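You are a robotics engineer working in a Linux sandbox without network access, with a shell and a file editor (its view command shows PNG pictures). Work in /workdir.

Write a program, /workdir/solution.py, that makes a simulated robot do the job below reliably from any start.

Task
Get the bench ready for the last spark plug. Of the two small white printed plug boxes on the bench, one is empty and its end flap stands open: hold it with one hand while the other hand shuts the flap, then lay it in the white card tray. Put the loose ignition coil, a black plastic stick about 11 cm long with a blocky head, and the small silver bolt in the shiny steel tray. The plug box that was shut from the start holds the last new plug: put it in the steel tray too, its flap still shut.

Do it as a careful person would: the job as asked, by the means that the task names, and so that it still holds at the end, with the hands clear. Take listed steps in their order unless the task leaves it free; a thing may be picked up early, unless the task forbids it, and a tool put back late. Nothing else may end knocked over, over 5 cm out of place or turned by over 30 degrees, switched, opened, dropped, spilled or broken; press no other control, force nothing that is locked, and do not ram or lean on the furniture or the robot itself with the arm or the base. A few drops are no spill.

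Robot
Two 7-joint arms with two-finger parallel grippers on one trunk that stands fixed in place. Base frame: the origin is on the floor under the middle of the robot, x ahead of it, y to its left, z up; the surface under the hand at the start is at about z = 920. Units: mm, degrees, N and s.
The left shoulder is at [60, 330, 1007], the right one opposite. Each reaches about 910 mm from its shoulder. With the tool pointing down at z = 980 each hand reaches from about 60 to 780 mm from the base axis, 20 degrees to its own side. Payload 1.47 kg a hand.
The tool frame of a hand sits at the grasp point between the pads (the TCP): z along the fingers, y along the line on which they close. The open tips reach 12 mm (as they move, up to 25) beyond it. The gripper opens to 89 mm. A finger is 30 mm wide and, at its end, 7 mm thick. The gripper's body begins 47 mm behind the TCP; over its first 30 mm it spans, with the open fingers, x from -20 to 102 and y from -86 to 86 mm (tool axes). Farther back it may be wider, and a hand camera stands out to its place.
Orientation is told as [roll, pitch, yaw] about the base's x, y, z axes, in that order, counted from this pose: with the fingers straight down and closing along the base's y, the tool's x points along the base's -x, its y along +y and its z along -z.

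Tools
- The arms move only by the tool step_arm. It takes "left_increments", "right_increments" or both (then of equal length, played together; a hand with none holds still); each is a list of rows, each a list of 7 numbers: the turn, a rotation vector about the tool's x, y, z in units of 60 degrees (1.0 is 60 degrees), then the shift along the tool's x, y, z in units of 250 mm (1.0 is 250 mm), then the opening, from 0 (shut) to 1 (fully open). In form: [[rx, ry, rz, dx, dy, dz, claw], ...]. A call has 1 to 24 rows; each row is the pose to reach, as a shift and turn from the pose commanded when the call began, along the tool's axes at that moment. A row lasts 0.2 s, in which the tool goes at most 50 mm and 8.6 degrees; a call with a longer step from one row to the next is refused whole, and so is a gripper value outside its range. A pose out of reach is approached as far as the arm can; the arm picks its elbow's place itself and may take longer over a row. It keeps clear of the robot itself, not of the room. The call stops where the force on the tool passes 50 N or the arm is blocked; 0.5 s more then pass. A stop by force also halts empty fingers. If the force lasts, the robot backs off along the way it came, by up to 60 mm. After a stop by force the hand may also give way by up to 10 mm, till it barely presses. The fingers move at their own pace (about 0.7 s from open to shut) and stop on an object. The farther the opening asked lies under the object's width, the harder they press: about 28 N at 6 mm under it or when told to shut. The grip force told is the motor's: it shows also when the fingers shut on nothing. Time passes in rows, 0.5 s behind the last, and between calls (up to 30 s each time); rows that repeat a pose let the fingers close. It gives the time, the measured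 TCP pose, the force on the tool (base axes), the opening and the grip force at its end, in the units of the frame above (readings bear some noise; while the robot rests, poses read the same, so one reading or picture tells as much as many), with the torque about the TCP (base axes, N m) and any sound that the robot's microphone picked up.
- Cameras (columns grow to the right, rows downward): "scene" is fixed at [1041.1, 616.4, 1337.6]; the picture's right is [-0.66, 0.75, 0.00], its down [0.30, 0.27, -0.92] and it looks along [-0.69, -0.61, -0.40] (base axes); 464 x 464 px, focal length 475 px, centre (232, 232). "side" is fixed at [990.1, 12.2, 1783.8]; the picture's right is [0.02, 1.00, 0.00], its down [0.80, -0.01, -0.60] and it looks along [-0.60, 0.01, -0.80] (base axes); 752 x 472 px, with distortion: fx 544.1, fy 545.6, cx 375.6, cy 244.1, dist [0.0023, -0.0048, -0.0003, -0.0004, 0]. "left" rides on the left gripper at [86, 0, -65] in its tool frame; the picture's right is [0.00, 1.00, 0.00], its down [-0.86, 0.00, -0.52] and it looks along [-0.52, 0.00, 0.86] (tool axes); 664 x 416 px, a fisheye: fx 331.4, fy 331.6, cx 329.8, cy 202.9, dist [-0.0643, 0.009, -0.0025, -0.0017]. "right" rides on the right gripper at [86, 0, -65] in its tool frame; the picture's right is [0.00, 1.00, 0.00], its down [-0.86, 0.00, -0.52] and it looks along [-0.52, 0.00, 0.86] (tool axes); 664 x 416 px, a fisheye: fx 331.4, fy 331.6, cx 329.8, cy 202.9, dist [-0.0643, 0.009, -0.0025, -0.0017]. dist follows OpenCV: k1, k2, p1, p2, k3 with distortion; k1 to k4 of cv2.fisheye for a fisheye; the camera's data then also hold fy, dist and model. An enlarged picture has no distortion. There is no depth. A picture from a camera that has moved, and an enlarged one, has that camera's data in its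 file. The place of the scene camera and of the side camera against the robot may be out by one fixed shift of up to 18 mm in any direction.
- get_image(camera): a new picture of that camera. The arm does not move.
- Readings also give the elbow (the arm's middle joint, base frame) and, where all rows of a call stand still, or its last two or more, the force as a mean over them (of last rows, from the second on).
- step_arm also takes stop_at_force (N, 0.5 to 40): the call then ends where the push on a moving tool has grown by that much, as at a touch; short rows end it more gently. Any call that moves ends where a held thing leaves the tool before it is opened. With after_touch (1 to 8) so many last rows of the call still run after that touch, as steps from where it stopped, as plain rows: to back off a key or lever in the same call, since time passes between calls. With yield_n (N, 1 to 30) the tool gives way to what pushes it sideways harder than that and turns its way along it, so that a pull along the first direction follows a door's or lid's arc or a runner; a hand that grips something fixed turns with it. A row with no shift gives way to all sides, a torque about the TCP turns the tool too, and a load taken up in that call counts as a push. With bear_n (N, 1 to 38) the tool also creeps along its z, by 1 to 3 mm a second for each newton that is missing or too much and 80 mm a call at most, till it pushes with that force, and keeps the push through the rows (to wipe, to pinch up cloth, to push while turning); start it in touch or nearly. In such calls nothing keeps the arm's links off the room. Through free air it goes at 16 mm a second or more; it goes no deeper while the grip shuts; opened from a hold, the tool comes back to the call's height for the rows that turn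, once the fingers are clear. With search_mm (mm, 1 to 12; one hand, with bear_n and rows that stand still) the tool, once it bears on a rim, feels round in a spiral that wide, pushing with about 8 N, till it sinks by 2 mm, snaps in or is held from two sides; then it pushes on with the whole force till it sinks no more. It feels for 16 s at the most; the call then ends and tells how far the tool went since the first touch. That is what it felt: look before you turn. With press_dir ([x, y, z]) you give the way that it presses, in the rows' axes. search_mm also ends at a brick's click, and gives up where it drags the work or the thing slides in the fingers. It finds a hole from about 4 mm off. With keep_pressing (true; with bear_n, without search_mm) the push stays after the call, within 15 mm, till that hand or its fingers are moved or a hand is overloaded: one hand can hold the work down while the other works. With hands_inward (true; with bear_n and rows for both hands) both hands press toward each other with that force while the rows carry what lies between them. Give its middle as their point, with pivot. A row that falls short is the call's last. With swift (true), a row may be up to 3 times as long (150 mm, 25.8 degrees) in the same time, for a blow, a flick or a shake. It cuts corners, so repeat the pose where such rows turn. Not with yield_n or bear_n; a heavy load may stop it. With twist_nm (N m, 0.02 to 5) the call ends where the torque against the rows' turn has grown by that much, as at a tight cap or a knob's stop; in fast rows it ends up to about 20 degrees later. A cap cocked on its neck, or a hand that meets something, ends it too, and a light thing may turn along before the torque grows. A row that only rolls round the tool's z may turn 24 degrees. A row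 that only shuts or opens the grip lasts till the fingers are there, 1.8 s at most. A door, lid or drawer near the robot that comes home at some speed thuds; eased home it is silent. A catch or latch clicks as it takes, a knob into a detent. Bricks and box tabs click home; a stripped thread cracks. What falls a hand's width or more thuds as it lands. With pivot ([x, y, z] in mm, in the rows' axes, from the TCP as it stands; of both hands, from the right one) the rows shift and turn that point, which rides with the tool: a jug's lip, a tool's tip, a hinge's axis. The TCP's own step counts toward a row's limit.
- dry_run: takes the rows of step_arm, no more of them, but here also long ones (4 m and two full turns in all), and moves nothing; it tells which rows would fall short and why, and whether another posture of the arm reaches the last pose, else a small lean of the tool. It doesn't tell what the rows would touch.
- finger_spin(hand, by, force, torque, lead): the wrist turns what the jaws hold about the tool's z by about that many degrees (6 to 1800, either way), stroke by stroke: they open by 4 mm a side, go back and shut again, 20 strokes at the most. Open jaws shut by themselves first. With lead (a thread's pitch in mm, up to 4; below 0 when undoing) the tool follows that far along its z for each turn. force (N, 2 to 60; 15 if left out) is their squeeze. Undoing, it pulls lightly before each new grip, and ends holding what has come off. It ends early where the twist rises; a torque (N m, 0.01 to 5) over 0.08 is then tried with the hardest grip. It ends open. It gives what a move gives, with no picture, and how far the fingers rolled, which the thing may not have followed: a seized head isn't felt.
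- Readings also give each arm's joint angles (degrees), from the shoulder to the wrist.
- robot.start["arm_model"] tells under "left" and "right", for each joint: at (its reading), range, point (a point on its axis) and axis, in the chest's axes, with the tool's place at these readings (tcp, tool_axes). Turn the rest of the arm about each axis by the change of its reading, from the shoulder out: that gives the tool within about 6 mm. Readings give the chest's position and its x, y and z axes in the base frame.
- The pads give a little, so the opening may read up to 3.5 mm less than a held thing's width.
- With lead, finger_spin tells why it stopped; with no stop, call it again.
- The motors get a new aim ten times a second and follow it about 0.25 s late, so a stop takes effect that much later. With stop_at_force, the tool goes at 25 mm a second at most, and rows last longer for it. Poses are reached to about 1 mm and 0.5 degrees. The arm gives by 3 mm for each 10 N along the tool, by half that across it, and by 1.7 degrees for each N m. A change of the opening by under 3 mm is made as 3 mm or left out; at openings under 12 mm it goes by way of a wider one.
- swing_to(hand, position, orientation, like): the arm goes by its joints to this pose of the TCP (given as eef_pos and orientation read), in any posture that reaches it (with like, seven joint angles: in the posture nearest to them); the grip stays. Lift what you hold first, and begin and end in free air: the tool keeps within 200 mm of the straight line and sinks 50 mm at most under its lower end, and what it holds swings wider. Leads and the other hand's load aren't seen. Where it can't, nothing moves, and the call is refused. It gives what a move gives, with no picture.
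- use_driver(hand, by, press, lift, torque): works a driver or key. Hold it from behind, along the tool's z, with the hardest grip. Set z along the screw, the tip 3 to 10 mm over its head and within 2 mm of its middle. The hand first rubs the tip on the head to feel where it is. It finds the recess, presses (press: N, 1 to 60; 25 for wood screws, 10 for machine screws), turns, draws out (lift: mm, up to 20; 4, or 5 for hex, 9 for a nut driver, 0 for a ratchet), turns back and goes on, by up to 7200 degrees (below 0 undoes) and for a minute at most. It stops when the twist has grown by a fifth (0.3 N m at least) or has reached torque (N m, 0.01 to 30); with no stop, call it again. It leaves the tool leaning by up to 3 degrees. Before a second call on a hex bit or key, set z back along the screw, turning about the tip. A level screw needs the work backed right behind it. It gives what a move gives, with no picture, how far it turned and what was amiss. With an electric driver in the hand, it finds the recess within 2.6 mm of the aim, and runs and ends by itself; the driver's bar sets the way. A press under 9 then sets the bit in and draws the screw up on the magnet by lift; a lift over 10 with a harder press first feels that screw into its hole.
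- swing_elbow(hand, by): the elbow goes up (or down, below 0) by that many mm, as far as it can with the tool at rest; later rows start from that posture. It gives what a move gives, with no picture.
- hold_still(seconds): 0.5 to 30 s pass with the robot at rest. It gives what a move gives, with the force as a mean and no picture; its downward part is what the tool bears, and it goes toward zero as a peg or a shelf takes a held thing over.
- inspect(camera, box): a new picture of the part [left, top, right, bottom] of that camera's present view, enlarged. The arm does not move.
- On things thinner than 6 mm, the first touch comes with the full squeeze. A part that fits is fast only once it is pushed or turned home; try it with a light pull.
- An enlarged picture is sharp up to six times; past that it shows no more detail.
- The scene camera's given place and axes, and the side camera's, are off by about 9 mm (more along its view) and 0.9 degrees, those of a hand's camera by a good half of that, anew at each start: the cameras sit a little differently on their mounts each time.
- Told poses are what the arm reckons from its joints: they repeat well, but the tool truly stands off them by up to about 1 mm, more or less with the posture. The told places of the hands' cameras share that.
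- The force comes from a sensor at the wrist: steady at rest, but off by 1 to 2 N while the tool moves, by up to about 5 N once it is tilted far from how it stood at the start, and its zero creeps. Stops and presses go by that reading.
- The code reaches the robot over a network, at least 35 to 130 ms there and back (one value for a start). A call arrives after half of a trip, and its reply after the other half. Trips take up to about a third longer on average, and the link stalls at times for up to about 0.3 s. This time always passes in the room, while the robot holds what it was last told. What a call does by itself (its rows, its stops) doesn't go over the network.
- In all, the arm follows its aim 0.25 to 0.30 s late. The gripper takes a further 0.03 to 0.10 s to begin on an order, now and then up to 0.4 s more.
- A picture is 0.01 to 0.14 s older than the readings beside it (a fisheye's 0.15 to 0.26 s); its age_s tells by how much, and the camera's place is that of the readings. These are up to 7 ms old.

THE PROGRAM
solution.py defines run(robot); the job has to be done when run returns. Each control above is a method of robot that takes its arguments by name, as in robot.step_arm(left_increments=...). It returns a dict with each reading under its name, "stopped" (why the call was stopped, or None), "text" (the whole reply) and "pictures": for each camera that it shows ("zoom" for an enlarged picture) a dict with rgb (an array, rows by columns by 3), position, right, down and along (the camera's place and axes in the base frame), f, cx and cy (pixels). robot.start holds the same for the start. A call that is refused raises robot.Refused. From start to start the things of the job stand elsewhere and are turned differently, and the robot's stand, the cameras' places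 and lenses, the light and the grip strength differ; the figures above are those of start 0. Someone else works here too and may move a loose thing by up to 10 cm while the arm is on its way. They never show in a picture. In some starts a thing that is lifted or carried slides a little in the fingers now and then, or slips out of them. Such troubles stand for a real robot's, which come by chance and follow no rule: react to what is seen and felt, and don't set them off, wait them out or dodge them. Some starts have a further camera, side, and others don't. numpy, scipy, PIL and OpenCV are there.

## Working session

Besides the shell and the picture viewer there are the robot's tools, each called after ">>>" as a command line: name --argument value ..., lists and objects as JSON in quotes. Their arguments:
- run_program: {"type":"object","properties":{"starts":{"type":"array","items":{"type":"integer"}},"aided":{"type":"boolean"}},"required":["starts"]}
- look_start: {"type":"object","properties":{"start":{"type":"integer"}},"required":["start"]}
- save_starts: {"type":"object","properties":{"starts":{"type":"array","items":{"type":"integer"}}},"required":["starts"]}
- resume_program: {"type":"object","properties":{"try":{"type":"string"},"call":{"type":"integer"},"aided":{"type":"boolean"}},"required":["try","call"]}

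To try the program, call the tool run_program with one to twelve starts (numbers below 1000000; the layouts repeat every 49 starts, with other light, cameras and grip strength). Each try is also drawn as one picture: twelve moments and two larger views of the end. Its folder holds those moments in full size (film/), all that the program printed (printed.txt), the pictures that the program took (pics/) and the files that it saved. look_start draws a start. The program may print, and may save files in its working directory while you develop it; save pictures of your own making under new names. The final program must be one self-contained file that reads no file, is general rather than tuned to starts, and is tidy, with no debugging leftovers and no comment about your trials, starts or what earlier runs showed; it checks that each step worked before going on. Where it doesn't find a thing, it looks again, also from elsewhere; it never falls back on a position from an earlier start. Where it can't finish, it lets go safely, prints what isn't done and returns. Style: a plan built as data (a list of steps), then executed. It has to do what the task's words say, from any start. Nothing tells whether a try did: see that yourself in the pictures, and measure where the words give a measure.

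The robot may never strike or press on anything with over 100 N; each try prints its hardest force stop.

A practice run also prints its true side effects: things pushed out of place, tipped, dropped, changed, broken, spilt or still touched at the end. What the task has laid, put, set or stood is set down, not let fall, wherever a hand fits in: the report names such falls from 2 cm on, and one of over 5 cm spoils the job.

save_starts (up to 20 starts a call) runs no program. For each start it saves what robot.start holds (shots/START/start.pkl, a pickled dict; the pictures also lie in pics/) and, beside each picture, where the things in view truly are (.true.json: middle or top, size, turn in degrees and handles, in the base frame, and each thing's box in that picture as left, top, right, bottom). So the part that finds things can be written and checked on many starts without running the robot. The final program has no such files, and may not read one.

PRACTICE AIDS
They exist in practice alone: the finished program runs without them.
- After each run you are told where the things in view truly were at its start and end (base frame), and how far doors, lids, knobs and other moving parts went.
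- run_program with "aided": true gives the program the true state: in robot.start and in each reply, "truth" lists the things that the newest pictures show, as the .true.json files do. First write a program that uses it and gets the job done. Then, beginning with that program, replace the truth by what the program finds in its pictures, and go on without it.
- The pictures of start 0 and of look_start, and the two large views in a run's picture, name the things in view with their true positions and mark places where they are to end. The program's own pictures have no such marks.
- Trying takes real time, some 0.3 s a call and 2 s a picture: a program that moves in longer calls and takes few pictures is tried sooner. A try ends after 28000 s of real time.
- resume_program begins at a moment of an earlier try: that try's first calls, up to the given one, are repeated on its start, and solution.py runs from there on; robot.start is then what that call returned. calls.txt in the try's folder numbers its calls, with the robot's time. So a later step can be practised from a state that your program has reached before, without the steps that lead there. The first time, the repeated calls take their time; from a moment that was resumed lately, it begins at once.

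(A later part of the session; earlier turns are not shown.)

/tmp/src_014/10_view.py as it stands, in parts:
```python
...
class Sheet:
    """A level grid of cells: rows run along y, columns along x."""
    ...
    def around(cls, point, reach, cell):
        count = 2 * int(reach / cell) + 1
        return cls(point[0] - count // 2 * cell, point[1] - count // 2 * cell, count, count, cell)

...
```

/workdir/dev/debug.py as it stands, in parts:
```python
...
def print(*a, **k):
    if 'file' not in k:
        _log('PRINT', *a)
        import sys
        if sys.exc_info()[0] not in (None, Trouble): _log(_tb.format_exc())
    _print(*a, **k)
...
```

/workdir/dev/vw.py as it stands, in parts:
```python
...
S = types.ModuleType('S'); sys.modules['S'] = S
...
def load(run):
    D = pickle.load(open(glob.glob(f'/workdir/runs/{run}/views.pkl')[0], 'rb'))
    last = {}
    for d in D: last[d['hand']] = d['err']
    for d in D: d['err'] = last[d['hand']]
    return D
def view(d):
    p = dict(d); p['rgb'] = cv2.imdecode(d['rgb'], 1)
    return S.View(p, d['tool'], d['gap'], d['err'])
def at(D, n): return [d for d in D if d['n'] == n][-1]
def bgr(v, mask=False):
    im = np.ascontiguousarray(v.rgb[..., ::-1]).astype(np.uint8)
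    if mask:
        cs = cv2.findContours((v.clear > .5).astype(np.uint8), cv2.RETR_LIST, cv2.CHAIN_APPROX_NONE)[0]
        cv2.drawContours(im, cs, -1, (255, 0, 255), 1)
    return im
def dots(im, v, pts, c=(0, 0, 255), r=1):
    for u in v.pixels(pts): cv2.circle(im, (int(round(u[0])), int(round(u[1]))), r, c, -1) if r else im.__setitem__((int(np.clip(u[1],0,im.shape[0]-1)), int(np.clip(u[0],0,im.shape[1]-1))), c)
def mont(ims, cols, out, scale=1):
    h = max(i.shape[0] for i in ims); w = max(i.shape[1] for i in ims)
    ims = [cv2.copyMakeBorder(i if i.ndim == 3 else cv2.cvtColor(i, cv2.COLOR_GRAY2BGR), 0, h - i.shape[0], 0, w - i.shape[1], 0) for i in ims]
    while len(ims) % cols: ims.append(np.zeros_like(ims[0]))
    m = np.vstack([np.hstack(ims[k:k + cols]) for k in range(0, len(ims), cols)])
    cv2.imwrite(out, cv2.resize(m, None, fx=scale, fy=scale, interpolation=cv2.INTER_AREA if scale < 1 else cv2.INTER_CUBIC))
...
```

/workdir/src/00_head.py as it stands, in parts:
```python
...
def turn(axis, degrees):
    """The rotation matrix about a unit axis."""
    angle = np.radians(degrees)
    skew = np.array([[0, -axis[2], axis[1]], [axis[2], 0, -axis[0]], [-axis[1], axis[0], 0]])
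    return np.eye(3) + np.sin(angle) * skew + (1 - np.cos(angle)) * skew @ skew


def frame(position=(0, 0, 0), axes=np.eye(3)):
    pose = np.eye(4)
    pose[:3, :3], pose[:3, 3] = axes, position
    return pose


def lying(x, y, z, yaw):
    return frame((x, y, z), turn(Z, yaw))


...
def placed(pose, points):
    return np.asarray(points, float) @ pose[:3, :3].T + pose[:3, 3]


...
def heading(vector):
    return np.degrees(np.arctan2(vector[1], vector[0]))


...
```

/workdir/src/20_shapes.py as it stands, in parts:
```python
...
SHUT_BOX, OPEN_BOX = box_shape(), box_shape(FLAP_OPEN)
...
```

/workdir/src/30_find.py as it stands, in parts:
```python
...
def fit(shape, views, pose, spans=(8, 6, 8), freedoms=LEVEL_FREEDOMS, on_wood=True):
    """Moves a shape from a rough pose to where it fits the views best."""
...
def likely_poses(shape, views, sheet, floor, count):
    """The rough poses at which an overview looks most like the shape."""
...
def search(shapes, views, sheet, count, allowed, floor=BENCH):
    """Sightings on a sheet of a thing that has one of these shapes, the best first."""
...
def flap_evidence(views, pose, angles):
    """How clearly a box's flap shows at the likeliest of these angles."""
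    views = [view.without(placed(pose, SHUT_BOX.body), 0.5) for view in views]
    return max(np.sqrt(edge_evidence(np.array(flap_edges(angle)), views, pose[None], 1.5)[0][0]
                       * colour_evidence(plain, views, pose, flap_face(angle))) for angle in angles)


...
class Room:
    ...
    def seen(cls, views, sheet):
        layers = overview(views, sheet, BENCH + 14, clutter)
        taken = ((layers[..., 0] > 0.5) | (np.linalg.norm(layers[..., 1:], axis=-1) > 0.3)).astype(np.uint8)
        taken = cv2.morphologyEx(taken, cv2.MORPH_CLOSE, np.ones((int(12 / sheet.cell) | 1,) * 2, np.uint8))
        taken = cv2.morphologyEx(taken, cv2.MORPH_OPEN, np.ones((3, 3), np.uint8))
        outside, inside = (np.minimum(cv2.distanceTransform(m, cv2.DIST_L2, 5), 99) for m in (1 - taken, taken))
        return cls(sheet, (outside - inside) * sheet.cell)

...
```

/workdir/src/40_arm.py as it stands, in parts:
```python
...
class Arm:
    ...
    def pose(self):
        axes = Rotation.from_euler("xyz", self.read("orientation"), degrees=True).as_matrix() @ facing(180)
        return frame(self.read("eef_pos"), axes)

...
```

```bash
cd /workdir && dev/L 015_start22 0 400 | cut -c1-220; python3 dev/vw.py 2 015_start8:102,124,128,48
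```

```text
[  0   0] ===== look over the bench
[ 13  19.6] mount [-1.5  0.6  2.6] [ 0.5 -0.1 -0.1] 1.9s
[ 26  38.9] mount [-0.9 -1.2  1.6] [-0.1 -0.2 -0.3] 2.4s
[ 26  38.9] identify steel tray M0.71* e0.72 m0.00 in1.00 ar0.06 seen0.94 (494.6,326.2,920.0 h97) true [494, 326, 932] y96.0 t0 [[0.71, 0.39, 0.17]] 1.4s
[ 26  38.9] identify card tray M0.60* e0.60 m0.00 in1.00 ar0.01 seen0.89 (399.5,63.3,920.0 h-1) true [399, 63, 935] y-2.0 t0 [[0.6, 0]] 1.3s
[ 26  38.9] flap 0.77 [(130, [684, -33, 945]), (0, [750, -201, 945])]
[ 26  38.9] identify empty box M0.73* e0.56 m0.75 in0.95 ar0.00 seen0.97 (650.9,-70.9,932.5 h48) true [650, -70, 932] y48.0 t0 [[0.73, 0.73, 0.34, 0.08, 0.03]] 4.1s
[ 26  38.9] flap 0.07 [(130, [684, -33, 945]), (0, [750, -201, 945])]
[ 26  38.9] identify full box M0.73* e0.61 m0.65 in0.96 ar0.07 seen1.00 (751.5,-150.9,932.5 h-89) true [750, -150, 932] y-90.0 t0 [[0.73, 0.34, 0.08, 0.03, -0.17]] 3.9s
[ 26  38.9] identify coil M0.82* e0.72 m0.53 in0.92 ar0.00 seen0.92 (797.6,337.9,932.0 h100) true [807, 339, 932] y-82.0 t89 [[0.82, 0.44, 0.42, 0.27, 0.21]] 3.5s
[ 26  38.9] identify bolt M0.57* e0.59 m0.00 in0.98 ar0.00 seen1.00 (405.3,153.8,924.5 h34) true [405, 154, 925] y-90.0 t81 [[0.57, 0.44, 0.41, 0.33, 0.24]] 1.4s
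[ 26  38.9] ===== shut the flap of the empty box
[ 26  38.9] grasp empty box right along -28 flip 180 lean 0 roll 0 skew 0 open 41 crowd 0.0 onward 1.0 0.4s
[ 29  64.4] spot empty box M0.88* e0.71 m0.93 in0.87 ar0.00 seen1.00 (650.9,-70.7,932.5 h48) true [650, -70, 932] y48.0 t0 [[0.88, 0.05]]  0.4s
[ 29  64.4] grasp empty box right along -20 flip 180 lean 0 roll 0 skew 0 open 41 crowd 0.0 onward 1.2 0.4s
[ 32  67.8] spot empty box NOT SEEN true [746, -56, 932] y50.0 t0 [[0.38, -0.04]]  0.5s
[ 37  75.9] spot empty box NOT SEEN true [746, -56, 932] y50.0 t0 [[0.19, 0.17]]  0.5s
[ 40  79.7] spot empty box NOT SEEN true [746, -56, 932] y50.0 t0 [[0.31, -0.11]]  0.5s
[ 43  84.8] spot empty box M0.49* e0.63 m0.05 in0.97 ar0.35 seen1.00 (758.4,-43.3,932.5 h-130) true [746, -56, 932] y50.0 t0 [[0.49, 0.17]]  0.5s
[ 43  84.8] PRINT Trying to shut the flap of the empty box: the empty box is no longer where it was.
[ 43  84.8] ===== shut the flap of the empty box
[ 43  84.8] grasp empty box left along -28 flip 180 lean 0 roll 24 skew 0 open 41 crowd 0.0 onward 0.9 0.6s
[ 47  92.5] spot empty box M0.74* e0.61 m0.93 in0.89 ar0.10 seen1.00 (745.7,-55.9,932.5 h49) true [746, -56, 932] y50.0 t0 [[0.74, 0.17]]  0.5s
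[ 47  92.5] grasp empty box right along 5 flip 180 lean -10 roll -8 skew 0 open 41 crowd 0.0 onward 1.0 1.0s
[ 52 104.1] spot empty box M0.87* e0.77 m1.00 in0.79 ar0.10 seen1.00 (746.9,-56.6,932.5 h50) true [746, -56, 932] y50.0 t0 [[0.87, 0.33]]  0.4s
[ 61 121.1] held empty box nominal 0.49 (470.7,-35.2,989.6 h90 pitch15 roll-0) fit 0.62 M0.20  e0.62 m0.00 in0.17 ar0.00 seen0.27 (470.7,-36.3,991.4 h90 pitch15 roll-0)  true [470, -36, 992] y90.0 t15
[ 67 135.4] flap 0.08 [(16.1, [470, 10, 1017]), (-0, [471, 7, 1016])]
[ 68 137.7] ===== lay the empty box in the card tray
[ 71 142.6] held empty box nominal 0.55 (406.8,62.7,977.5 h178) fit 0.89 M0.72* e0.66 m0.90 in0.66 ar0.00 seen0.48 (406.5,62.7,979.3 h178 pitch1 roll0) TAKEN true [406, 63, 980] y178.0 t0
[ 71 142.6] spot card tray M0.59* e0.65 m0.00 in0.98 ar0.16 seen0.70 (398.8,62.6,920.0 h-2) true [399, 63, 935] y-2.0 t0 [[0.34]]  0.2s
[ 71 142.6] set_down empty box tool (397.3,62.7,953.4 h-2 pitch-9 roll-0) thing (398.8,62.6,936.0 h178)
[ 78 153.8] spot card tray M0.51* e0.66 m0.00 in1.00 ar0.48 seen1.00 (398.4,62.8,920.0 h-2) true [399, 63, 935] y-2.0 t0 [[]]  0.2s
[ 78 153.8] spot empty box M0.88* e0.69 m0.89 in0.93 ar0.00 seen1.00 (399,62.8,936.0 h178) true [398, 63, 936] y178.0 t0 [[-0.32], [0.88, 0.12, 0.08]]  0.8s
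[ 78 153.8] ===== put the coil in the steel tray
[ 78 153.8] grasp coil left along 3 flip 180 lean 0 roll -16 skew 0 open 37 crowd 0.0 onward 0.8 0.3s
[ 83 162.9] spot coil M0.86* e0.70 m0.74 in0.95 ar0.00 seen1.00 (796.7,338.8,932.0 h99) true [807, 339, 932] y-82.0 t89 [[0.86, 0.39]]  0.5s
[ 83 162.9] grasp coil left along 3 flip 180 lean 0 roll -16 skew 0 open 37 crowd 0.0 onward 0.8 0.3s
[ 86 165.8] spot coil M0.87* e0.68 m0.83 in0.95 ar0.00 seen1.00 (797,339.3,932.0 h99) true [807, 339, 932] y-82.0 t89 [[0.87, 0.32]]  0.5s
[ 93 177.1] held coil nominal 0.71 (474.3,311.1,976.4 h97) fit 0.88 M0.86* e0.65 m0.95 in0.95 ar0.00 seen0.50 (474.6,308.5,985.4 h97 pitch-2 roll-0)  true [484, 311, 974] y-168.0 t89
[ 93 177.1] spot steel tray M0.73* e0.84 m0.00 in0.85 ar0.17 seen0.53 (493.4,325.4,920.0 h96) true [494, 326, 932] y96.0 t0 [[]]  0.2s
[ 93 177.1] set_down coil tool (472,314.1,955.1 h-84) thing (472.3,311.1,935.5 h96)
[101 188.2] spot steel tray M0.81* e0.82 m0.00 in1.00 ar0.05 seen1.00 (493.3,325.8,920.0 h96) true [494, 326, 932] y96.0 t0 [[0.81, 0.16]]  0.3s
[101 188.2] spot coil M0.66* e0.52 m0.77 in0.90 ar0.00 seen1.00 (466.8,313.4,935.5 h90) true [483, 311, 936] y-82.0 t89 [[], [0.74, 0.44, 0.34]]  0.9s
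[101 188.2] ===== put the bolt in the steel tray
[101 188.2] grasp bolt left along -4 flip 0 lean 0 roll 0 skew 0 open 28 crowd 0.0 onward 0.7 0.3s
[104 194.6] spot bolt M0.70* e0.70 m0.00 in1.00 ar0.00 seen1.00 (405.5,153.1,924.5 h34) true [405, 154, 925] y-90.0 t81 [[0.7]]  0.3s
[104 194.6] grasp bolt left along -4 flip 0 lean -10 roll 0 skew 0 open 28 crowd 0.0 onward 1.2 0.4s
[107 197.5] spot bolt M0.73* e0.81 m0.00 in0.83 ar0.00 seen1.00 (407,154.1,924.5 h34) true [405, 154, 925] y-90.0 t81 [[0.73, 0.08]]  0.4s
[114 207.3] held bolt nominal 0.50 (532.5,282.4,969.4 h6) fit 0.70 M0.63* e0.70 m0.00 in0.87 ar0.00 seen0.33 (541.9,283.5,973.3 h6 pitch-6 roll-0)  true [531, 282, 970] y-117.0 t82
[114 207.3] spot steel tray M0.79* e0.81 m0.00 in1.00 ar0.10 seen0.68 (494.1,325.5,920.0 h96) true [494, 326, 932] y96.0 t0 [[0.79, 0.29]] ['coil'] 0.3s
[114 207.3] set_down bolt tool (526.2,282.2,952.6 h6 pitch-10 roll0) thing (525.9,282.2,928.0 h6)
[121 218.4] spot steel tray M0.83* e0.83 m0.00 in1.00 ar0.00 seen1.00 (495.8,325.9,920.0 h96) true [494, 326, 932] y96.0 t0 [[0.83]] ['coil'] 0.3s
[121 218.4] spot bolt M0.71* e0.71 m0.00 in1.00 ar0.00 seen1.00 (528.5,282.7,928.0 h6) true [524, 283, 929] y-118.0 t81 [[-0.15], [0.78, 0.77, 0.75]]  0.6s
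[121 218.4] ===== put the full box in the steel tray
[121 218.4] grasp full box right along 0 flip 0 lean -10 roll 8 skew 0 open 41 crowd 0.0 onward inf 1.0s
[125 226.2] spot full box M0.79* e0.60 m0.97 in0.89 ar0.00 seen1.00 (750.6,-151.1,932.5 h-90) true [750, -150, 932] y-90.0 t0 [[0.79, 0.07]]  0.4s
[125 226.2] grasp full box right along 0 flip 0 lean -10 roll 8 skew 0 open 41 crowd 0.0 onward inf 0.9s
[128 230.6] spot full box M1.03* e0.85 m0.97 in0.86 ar0.00 seen1.00 (750.1,-151.1,932.5 h-90) true [750, -150, 932] y-90.0 t0 [[1.03, 0.13]]  0.4s
[132 238.4] ASIDE full box
[132 238.4] set_down full box tool (578.3,2.9,951.8 h120 pitch-10 roll0) thing (580,0,932.5 h120)
[142 258.8] spot full box M0.95* e0.79 m0.72 in0.95 ar0.00 seen1.00 (580.1,1.2,932.5 h120) true [579, 1, 932] y120.0 t0 [[0.95, -0.03]]  0.3s
[142 258.8] ===== put the full box in the steel tray
[142 258.8] grasp full box left along 0 flip 180 lean 0 roll 0 skew 0 open 41 crowd 0.0 onward 0.9 0.4s
[146 266.7] spot full box M0.88* e0.75 m0.96 in0.86 ar0.10 seen1.00 (577.9,1.7,932.5 h120) true [579, 1, 932] y120.0 t0 [[0.88, 0.14]]  0.4s
[146 266.7] grasp full box left along 0 flip 180 lean 0 roll 0 skew 0 open 41 crowd 0.0 onward 0.9 0.3s
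[149 270.5] spot full box M0.91* e0.81 m0.99 in0.74 ar0.04 seen1.00 (577.8,1.4,932.5 h120) true [579, 1, 932] y120.0 t0 [[0.91, 0.13]]  0.4s
[156 281.5] held full box nominal 1.11 (515.1,343,978.1 h97) fit 1.13 M0.79* e0.89 m0.94 in0.32 ar0.00 seen0.45 (515.1,343.1,978.2 h97 pitch1 roll-0)  true [516, 343, 978] y97.0 t0
[156 281.5] spot steel tray M0.82* e0.86 m0.00 in1.00 ar0.22 seen0.70 (493,325.8,920.0 h97) true [494, 326, 932] y96.0 t0 [[0.82, -0.11]] ['coil', 'bolt'] 0.3s
[156 281.5] set_down full box tool (512.1,343.1,950.4 h-83) thing (512.1,343.1,936.0 h97)
[164 293.7] spot steel tray M0.77* e0.82 m0.00 in0.98 ar0.16 seen1.00 (493.3,326.1,920.0 h96) true [494, 326, 932] y96.0 t0 [[0.78]] ['coil', 'bolt'] 0.2s
[164 293.7] spot full box M0.80* e0.65 m0.98 in0.83 ar0.00 seen1.00 (512.2,343.8,936.0 h97) true [513, 343, 936] y97.0 t0 [[-0.08], [0.45, 0.41, 0.31]]  0.8s
[164 293.7] ===== look into the trays once more
[167 300] spot steel tray M0.80* e0.83 m0.00 in1.00 ar0.14 seen1.00 (494.1,326,920.0 h96) true [494, 326, 932] y96.0 t0 [[0.8]] ['coil', 'bolt', 'full box'] 0.3s
[167 300] spot coil M0.64* e0.53 m0.94 in0.75 ar0.00 seen1.00 (463.7,308.7,935.5 h85) true [482, 311, 936] y-83.0 t89 [[], [0.76, 0.68, 0.32]]  0.9s
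[167 300] spot bolt M0.72* e0.72 m0.00 in1.00 ar0.00 seen1.00 (521.8,286,928.0 h8) true [524, 283, 929] y-118.0 t81 [[-0.23], [0.78, 0.75, 0.72]]  0.5s
[167 300] spot full box M0.66* e0.62 m0.47 in0.85 ar0.00 seen1.00 (487.7,381.1,936.0 h-173) true [513, 343, 936] y97.0 t0 [[-0.05], [0.67, 0.66, 0.58]]  0.8s
[170 305.3] spot card tray M0.61* e0.67 m0.00 in0.99 ar0.15 seen1.00 (399.3,63.3,920.0 h-2) true [399, 63, 935] y-2.0 t0 [[0.61, 0]] ['empty box'] 0.2s
[170 305.3] spot empty box M0.81* e0.67 m0.79 in0.89 ar0.00 seen1.00 (398.2,63.1,936.0 h178) true [398, 63, 936] y178.0 t0 [[], [0.81, 0.42, 0.19]]  0.7s
[170 305.3] ===== take the hands clear
[171 308.9] PRINT The bench is ready.
```

View /tmp/m.png

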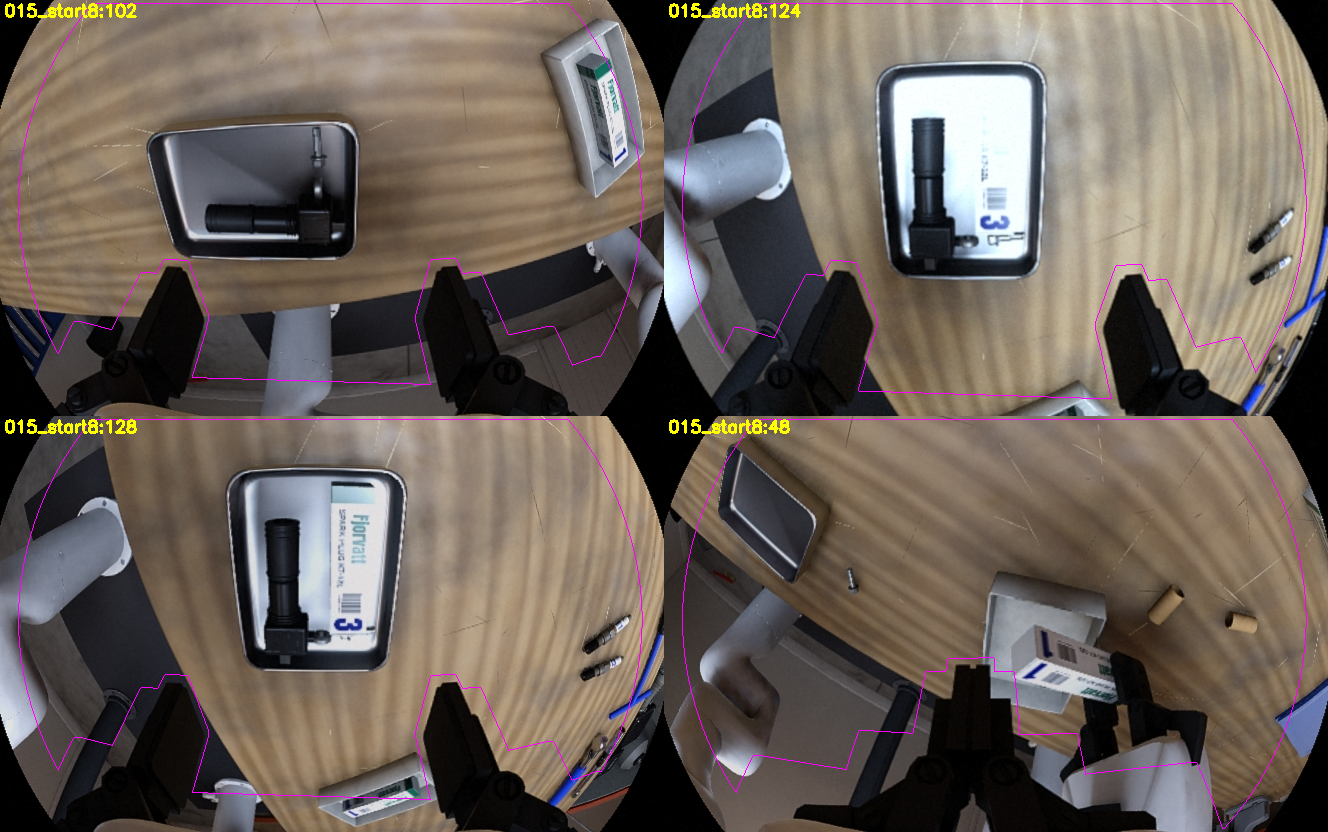

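```bash
cd /workdir && python3 dev/vw.py 2 015_start22:29,32,37,40,43,47
```

```text
(no output)
```

View /tmp/m.png

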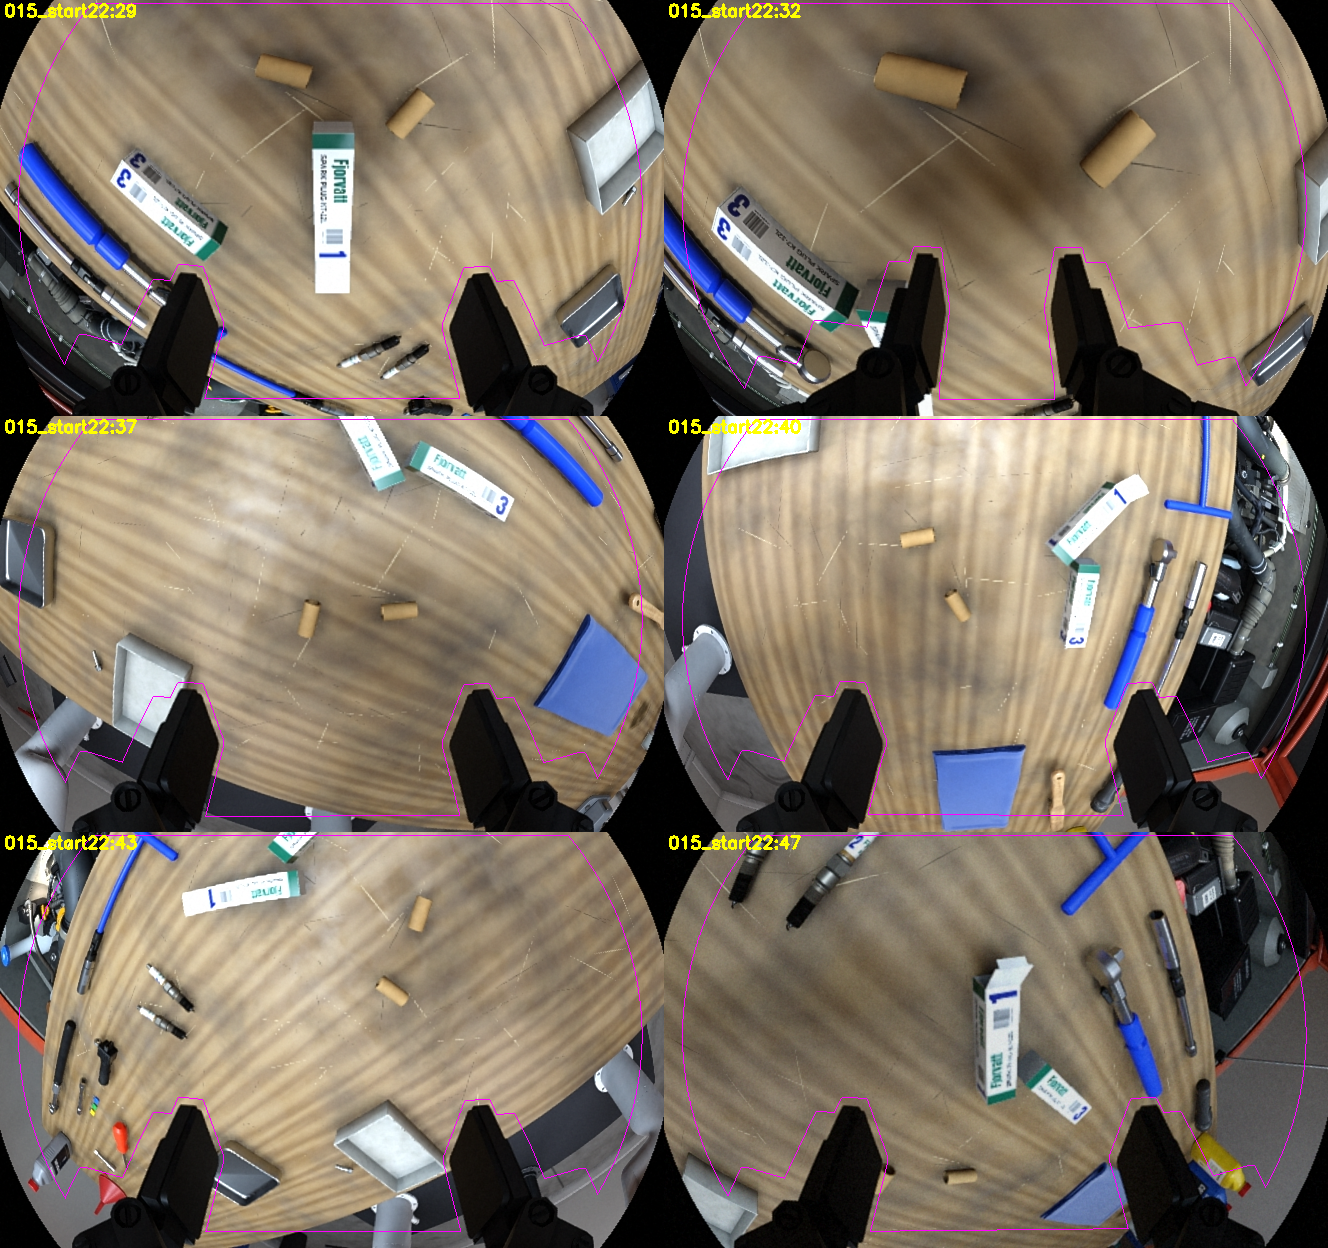

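```bash
cd /workdir && cat > /tmp/t1.py <<'E'
import sys; sys.path.insert(0,'/workdir/dev')
from vw import *
D=load('015_start22')
true=S.lying(746.9,-56.6,932.5,50)
for ns in ([37],[40],[43],[37,40],[37,40,43]):
    vs=[view(at(D,n)) for n in ns]
    g=S.fit(S.OPEN_BOX,vs,true,(6,6,7))
    print(ns,'true fit',round(g.merit,2),g.edges.round(2),g.marks.round(2),round(g.inner,2),round(g.around,2),g.seen.round(2),g.pose[:2,3])
    sheet=S.Sheet.around((650.9,-70.7),130+S.OPEN_BOX.reach,2.0)
    print('  rough',[(p[:2,3].round(),round(S.heading(p[:3,0]))) for p in S.likely_poses(S.OPEN_BOX,vs,sheet,920,6)])
    r=S.search((S.OPEN_BOX,),vs,sheet,3,lambda p:True)
    print('  ',[(round(s.merit,2),s.pose[:2,3].round(),round(S.heading(s.pose[:3,0]))) for s in r])
v=view(at(D,40)); im=bgr(v); dots(im,v,S.placed(true,S.OPEN_BOX.edges[:,:3]),r=0)
cv2.imwrite('/tmp/m.png',cv2.resize(im[30:260,340:560],None,fx=4,fy=4,interpolation=cv2.INTER_CUBIC))
E
python3 /tmp/t1.py
```

```text
[37] true fit 0.54 0.55 0.45 0.99 0.31 0.49 [747.29 -57.22]
  rough [(array([ 751., -151.]), -90), (array([ 839., -227.]), 90), (array([717., -95.]), 53), (array([463.,  85.]), -90), (array([765., -33.]), -128), (array([751., -95.]), -90)]
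   [(np.float64(0.51), array([ 751., -151.]), -90), (np.float64(0.19), array([ 840., -234.]), -97), (np.float64(0.16), array([731., -76.]), 50)]
[40] true fit 0.68 0.56 0.77 0.98 0.16 1.0 [747.62 -57.45]
  rough [(array([767., -37.]), -135), (array([ 751., -151.]), -90), (array([ 839., -203.]), -90), (array([ 839., -143.]), -90), (array([805.,   3.]), -135), (array([ 811., -203.]), -90)]
   [(np.float64(0.58), array([ 751., -151.]), -90), (np.float64(0.31), array([760., -44.]), -132), (np.float64(-0.11), array([ 840., -204.]), -92)]
[43] true fit 0.67 0.58 0.88 0.96 0.29 1.0 [747.33 -56.72]
  rough [(array([767., -33.]), -128), (array([717., -95.]), 53), (array([463.,  83.]), -90), (array([801.,  11.]), -128)]
   [(np.float64(0.48), array([758., -43.]), -130), (np.float64(0.17), array([726., -82.]), 50), (np.float64(0.1), array([458.,  75.]), -91)]
[37, 40] true fit 0.64 0.56 0.61 0.98 0.16 0.72 [747.63 -57.45]
  rough [(array([ 751., -151.]), -90), (array([767., -37.]), -135), (array([ 839., -203.]), -90), (array([463.,  85.]), -90), (array([717., -95.]), 53), (array([ 839., -143.]), -90)]
   [(np.float64(0.54), array([ 751., -151.]), -90), (np.float64(0.36), array([761., -43.]), -132), (np.float64(-0.11), array([ 842., -207.]), -97)]
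[37, 40, 43] true fit 0.65 0.56 0.7 0.98 0.16 0.8 [747.57 -57.16]
  rough [(array([765., -35.]), -128), (array([ 751., -151.]), -90), (array([ 839., -203.]), -90), (array([463.,  85.]), -90), (array([715., -97.]), 53), (array([ 839., -143.]), -90)]
   [(np.float64(0.54), array([ 751., -151.]), -90), (np.float64(0.38), array([759., -43.]), -131), (np.float64(-0.11), array([ 842., -207.]), -97)]
```

View /tmp/m.png

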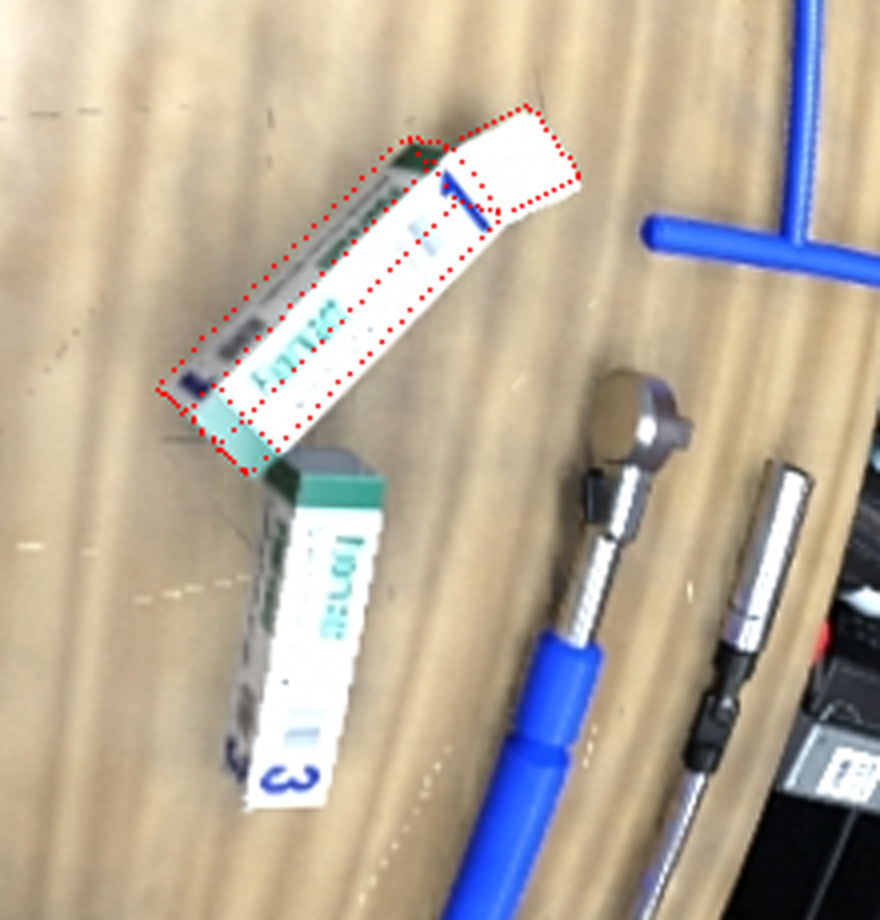

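```bash
cd /workdir && cat > /tmp/t2.py <<'E'
import sys; sys.path.insert(0,'/workdir/dev')
from vw import *
ims=[]
for run,ns,p in (('015_start8',(42,48),(470.7,-33.1,990.8)),('015_start22',(61,67),(470.7,-36.3,991.4))):
    D=load(run)
    pose=S.lying(*p,90)@S.frame(axes=S.turn(S.Y,-15))
    for n in ns:
        v=view(at(D,n)); print(run,n,[round(S.flap_evidence([v],pose,[a]),2) for a in range(30,171,10)])
        im=bgr(v,True); dots(im,v,S.placed(pose,S.OPEN_BOX.edges[:,:3]),r=0); ims.append(cv2.resize(im[100:350,230:560],None,fx=2,fy=2,interpolation=cv2.INTER_CUBIC))
mont(ims,2,'/tmp/m.png')
E
python3 /tmp/t2.py
```

```text
015_start8 42 [np.float64(0.35), np.float64(0.5), np.float64(0.63), np.float64(0.59), np.float64(0.61), np.float64(0.64), np.float64(0.41), np.float64(0.09), np.float64(0.06), np.float64(0.0), np.float64(0.0), np.float64(0.0), np.float64(0.0), np.float64(0.06), np.float64(0.23)]
015_start8 48 [np.float64(0.34), np.float64(0.48), np.float64(0.59), np.float64(0.59), np.float64(0.6), np.float64(0.6), np.float64(0.39), np.float64(0.16), np.float64(0.04), np.float64(0.0), np.float64(0.0), np.float64(0.0), np.float64(0.0), np.float64(0.11), np.float64(0.32)]
015_start22 61 [np.float64(0.03), np.float64(0.0), np.float64(0.0), np.float64(0.03), np.float64(0.04), np.float64(0.04), np.float64(0.02), np.float64(0.02), np.float64(0.02), np.float64(0.0), np.float64(0.0), np.float64(0.0), np.float64(0.0), np.float64(0.0), np.float64(0.0)]
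015_start22 67 [np.float64(0.0), np.float64(0.03), np.float64(0.0), np.float64(0.0), np.float64(0.0), np.float64(0.0), np.float64(0.0), np.float64(0.0), np.float64(0.0), np.float64(0.0), np.float64(0.0), np.float64(0.0), np.float64(0.0), np.float64(0.0), np.float64(0.0)]
```

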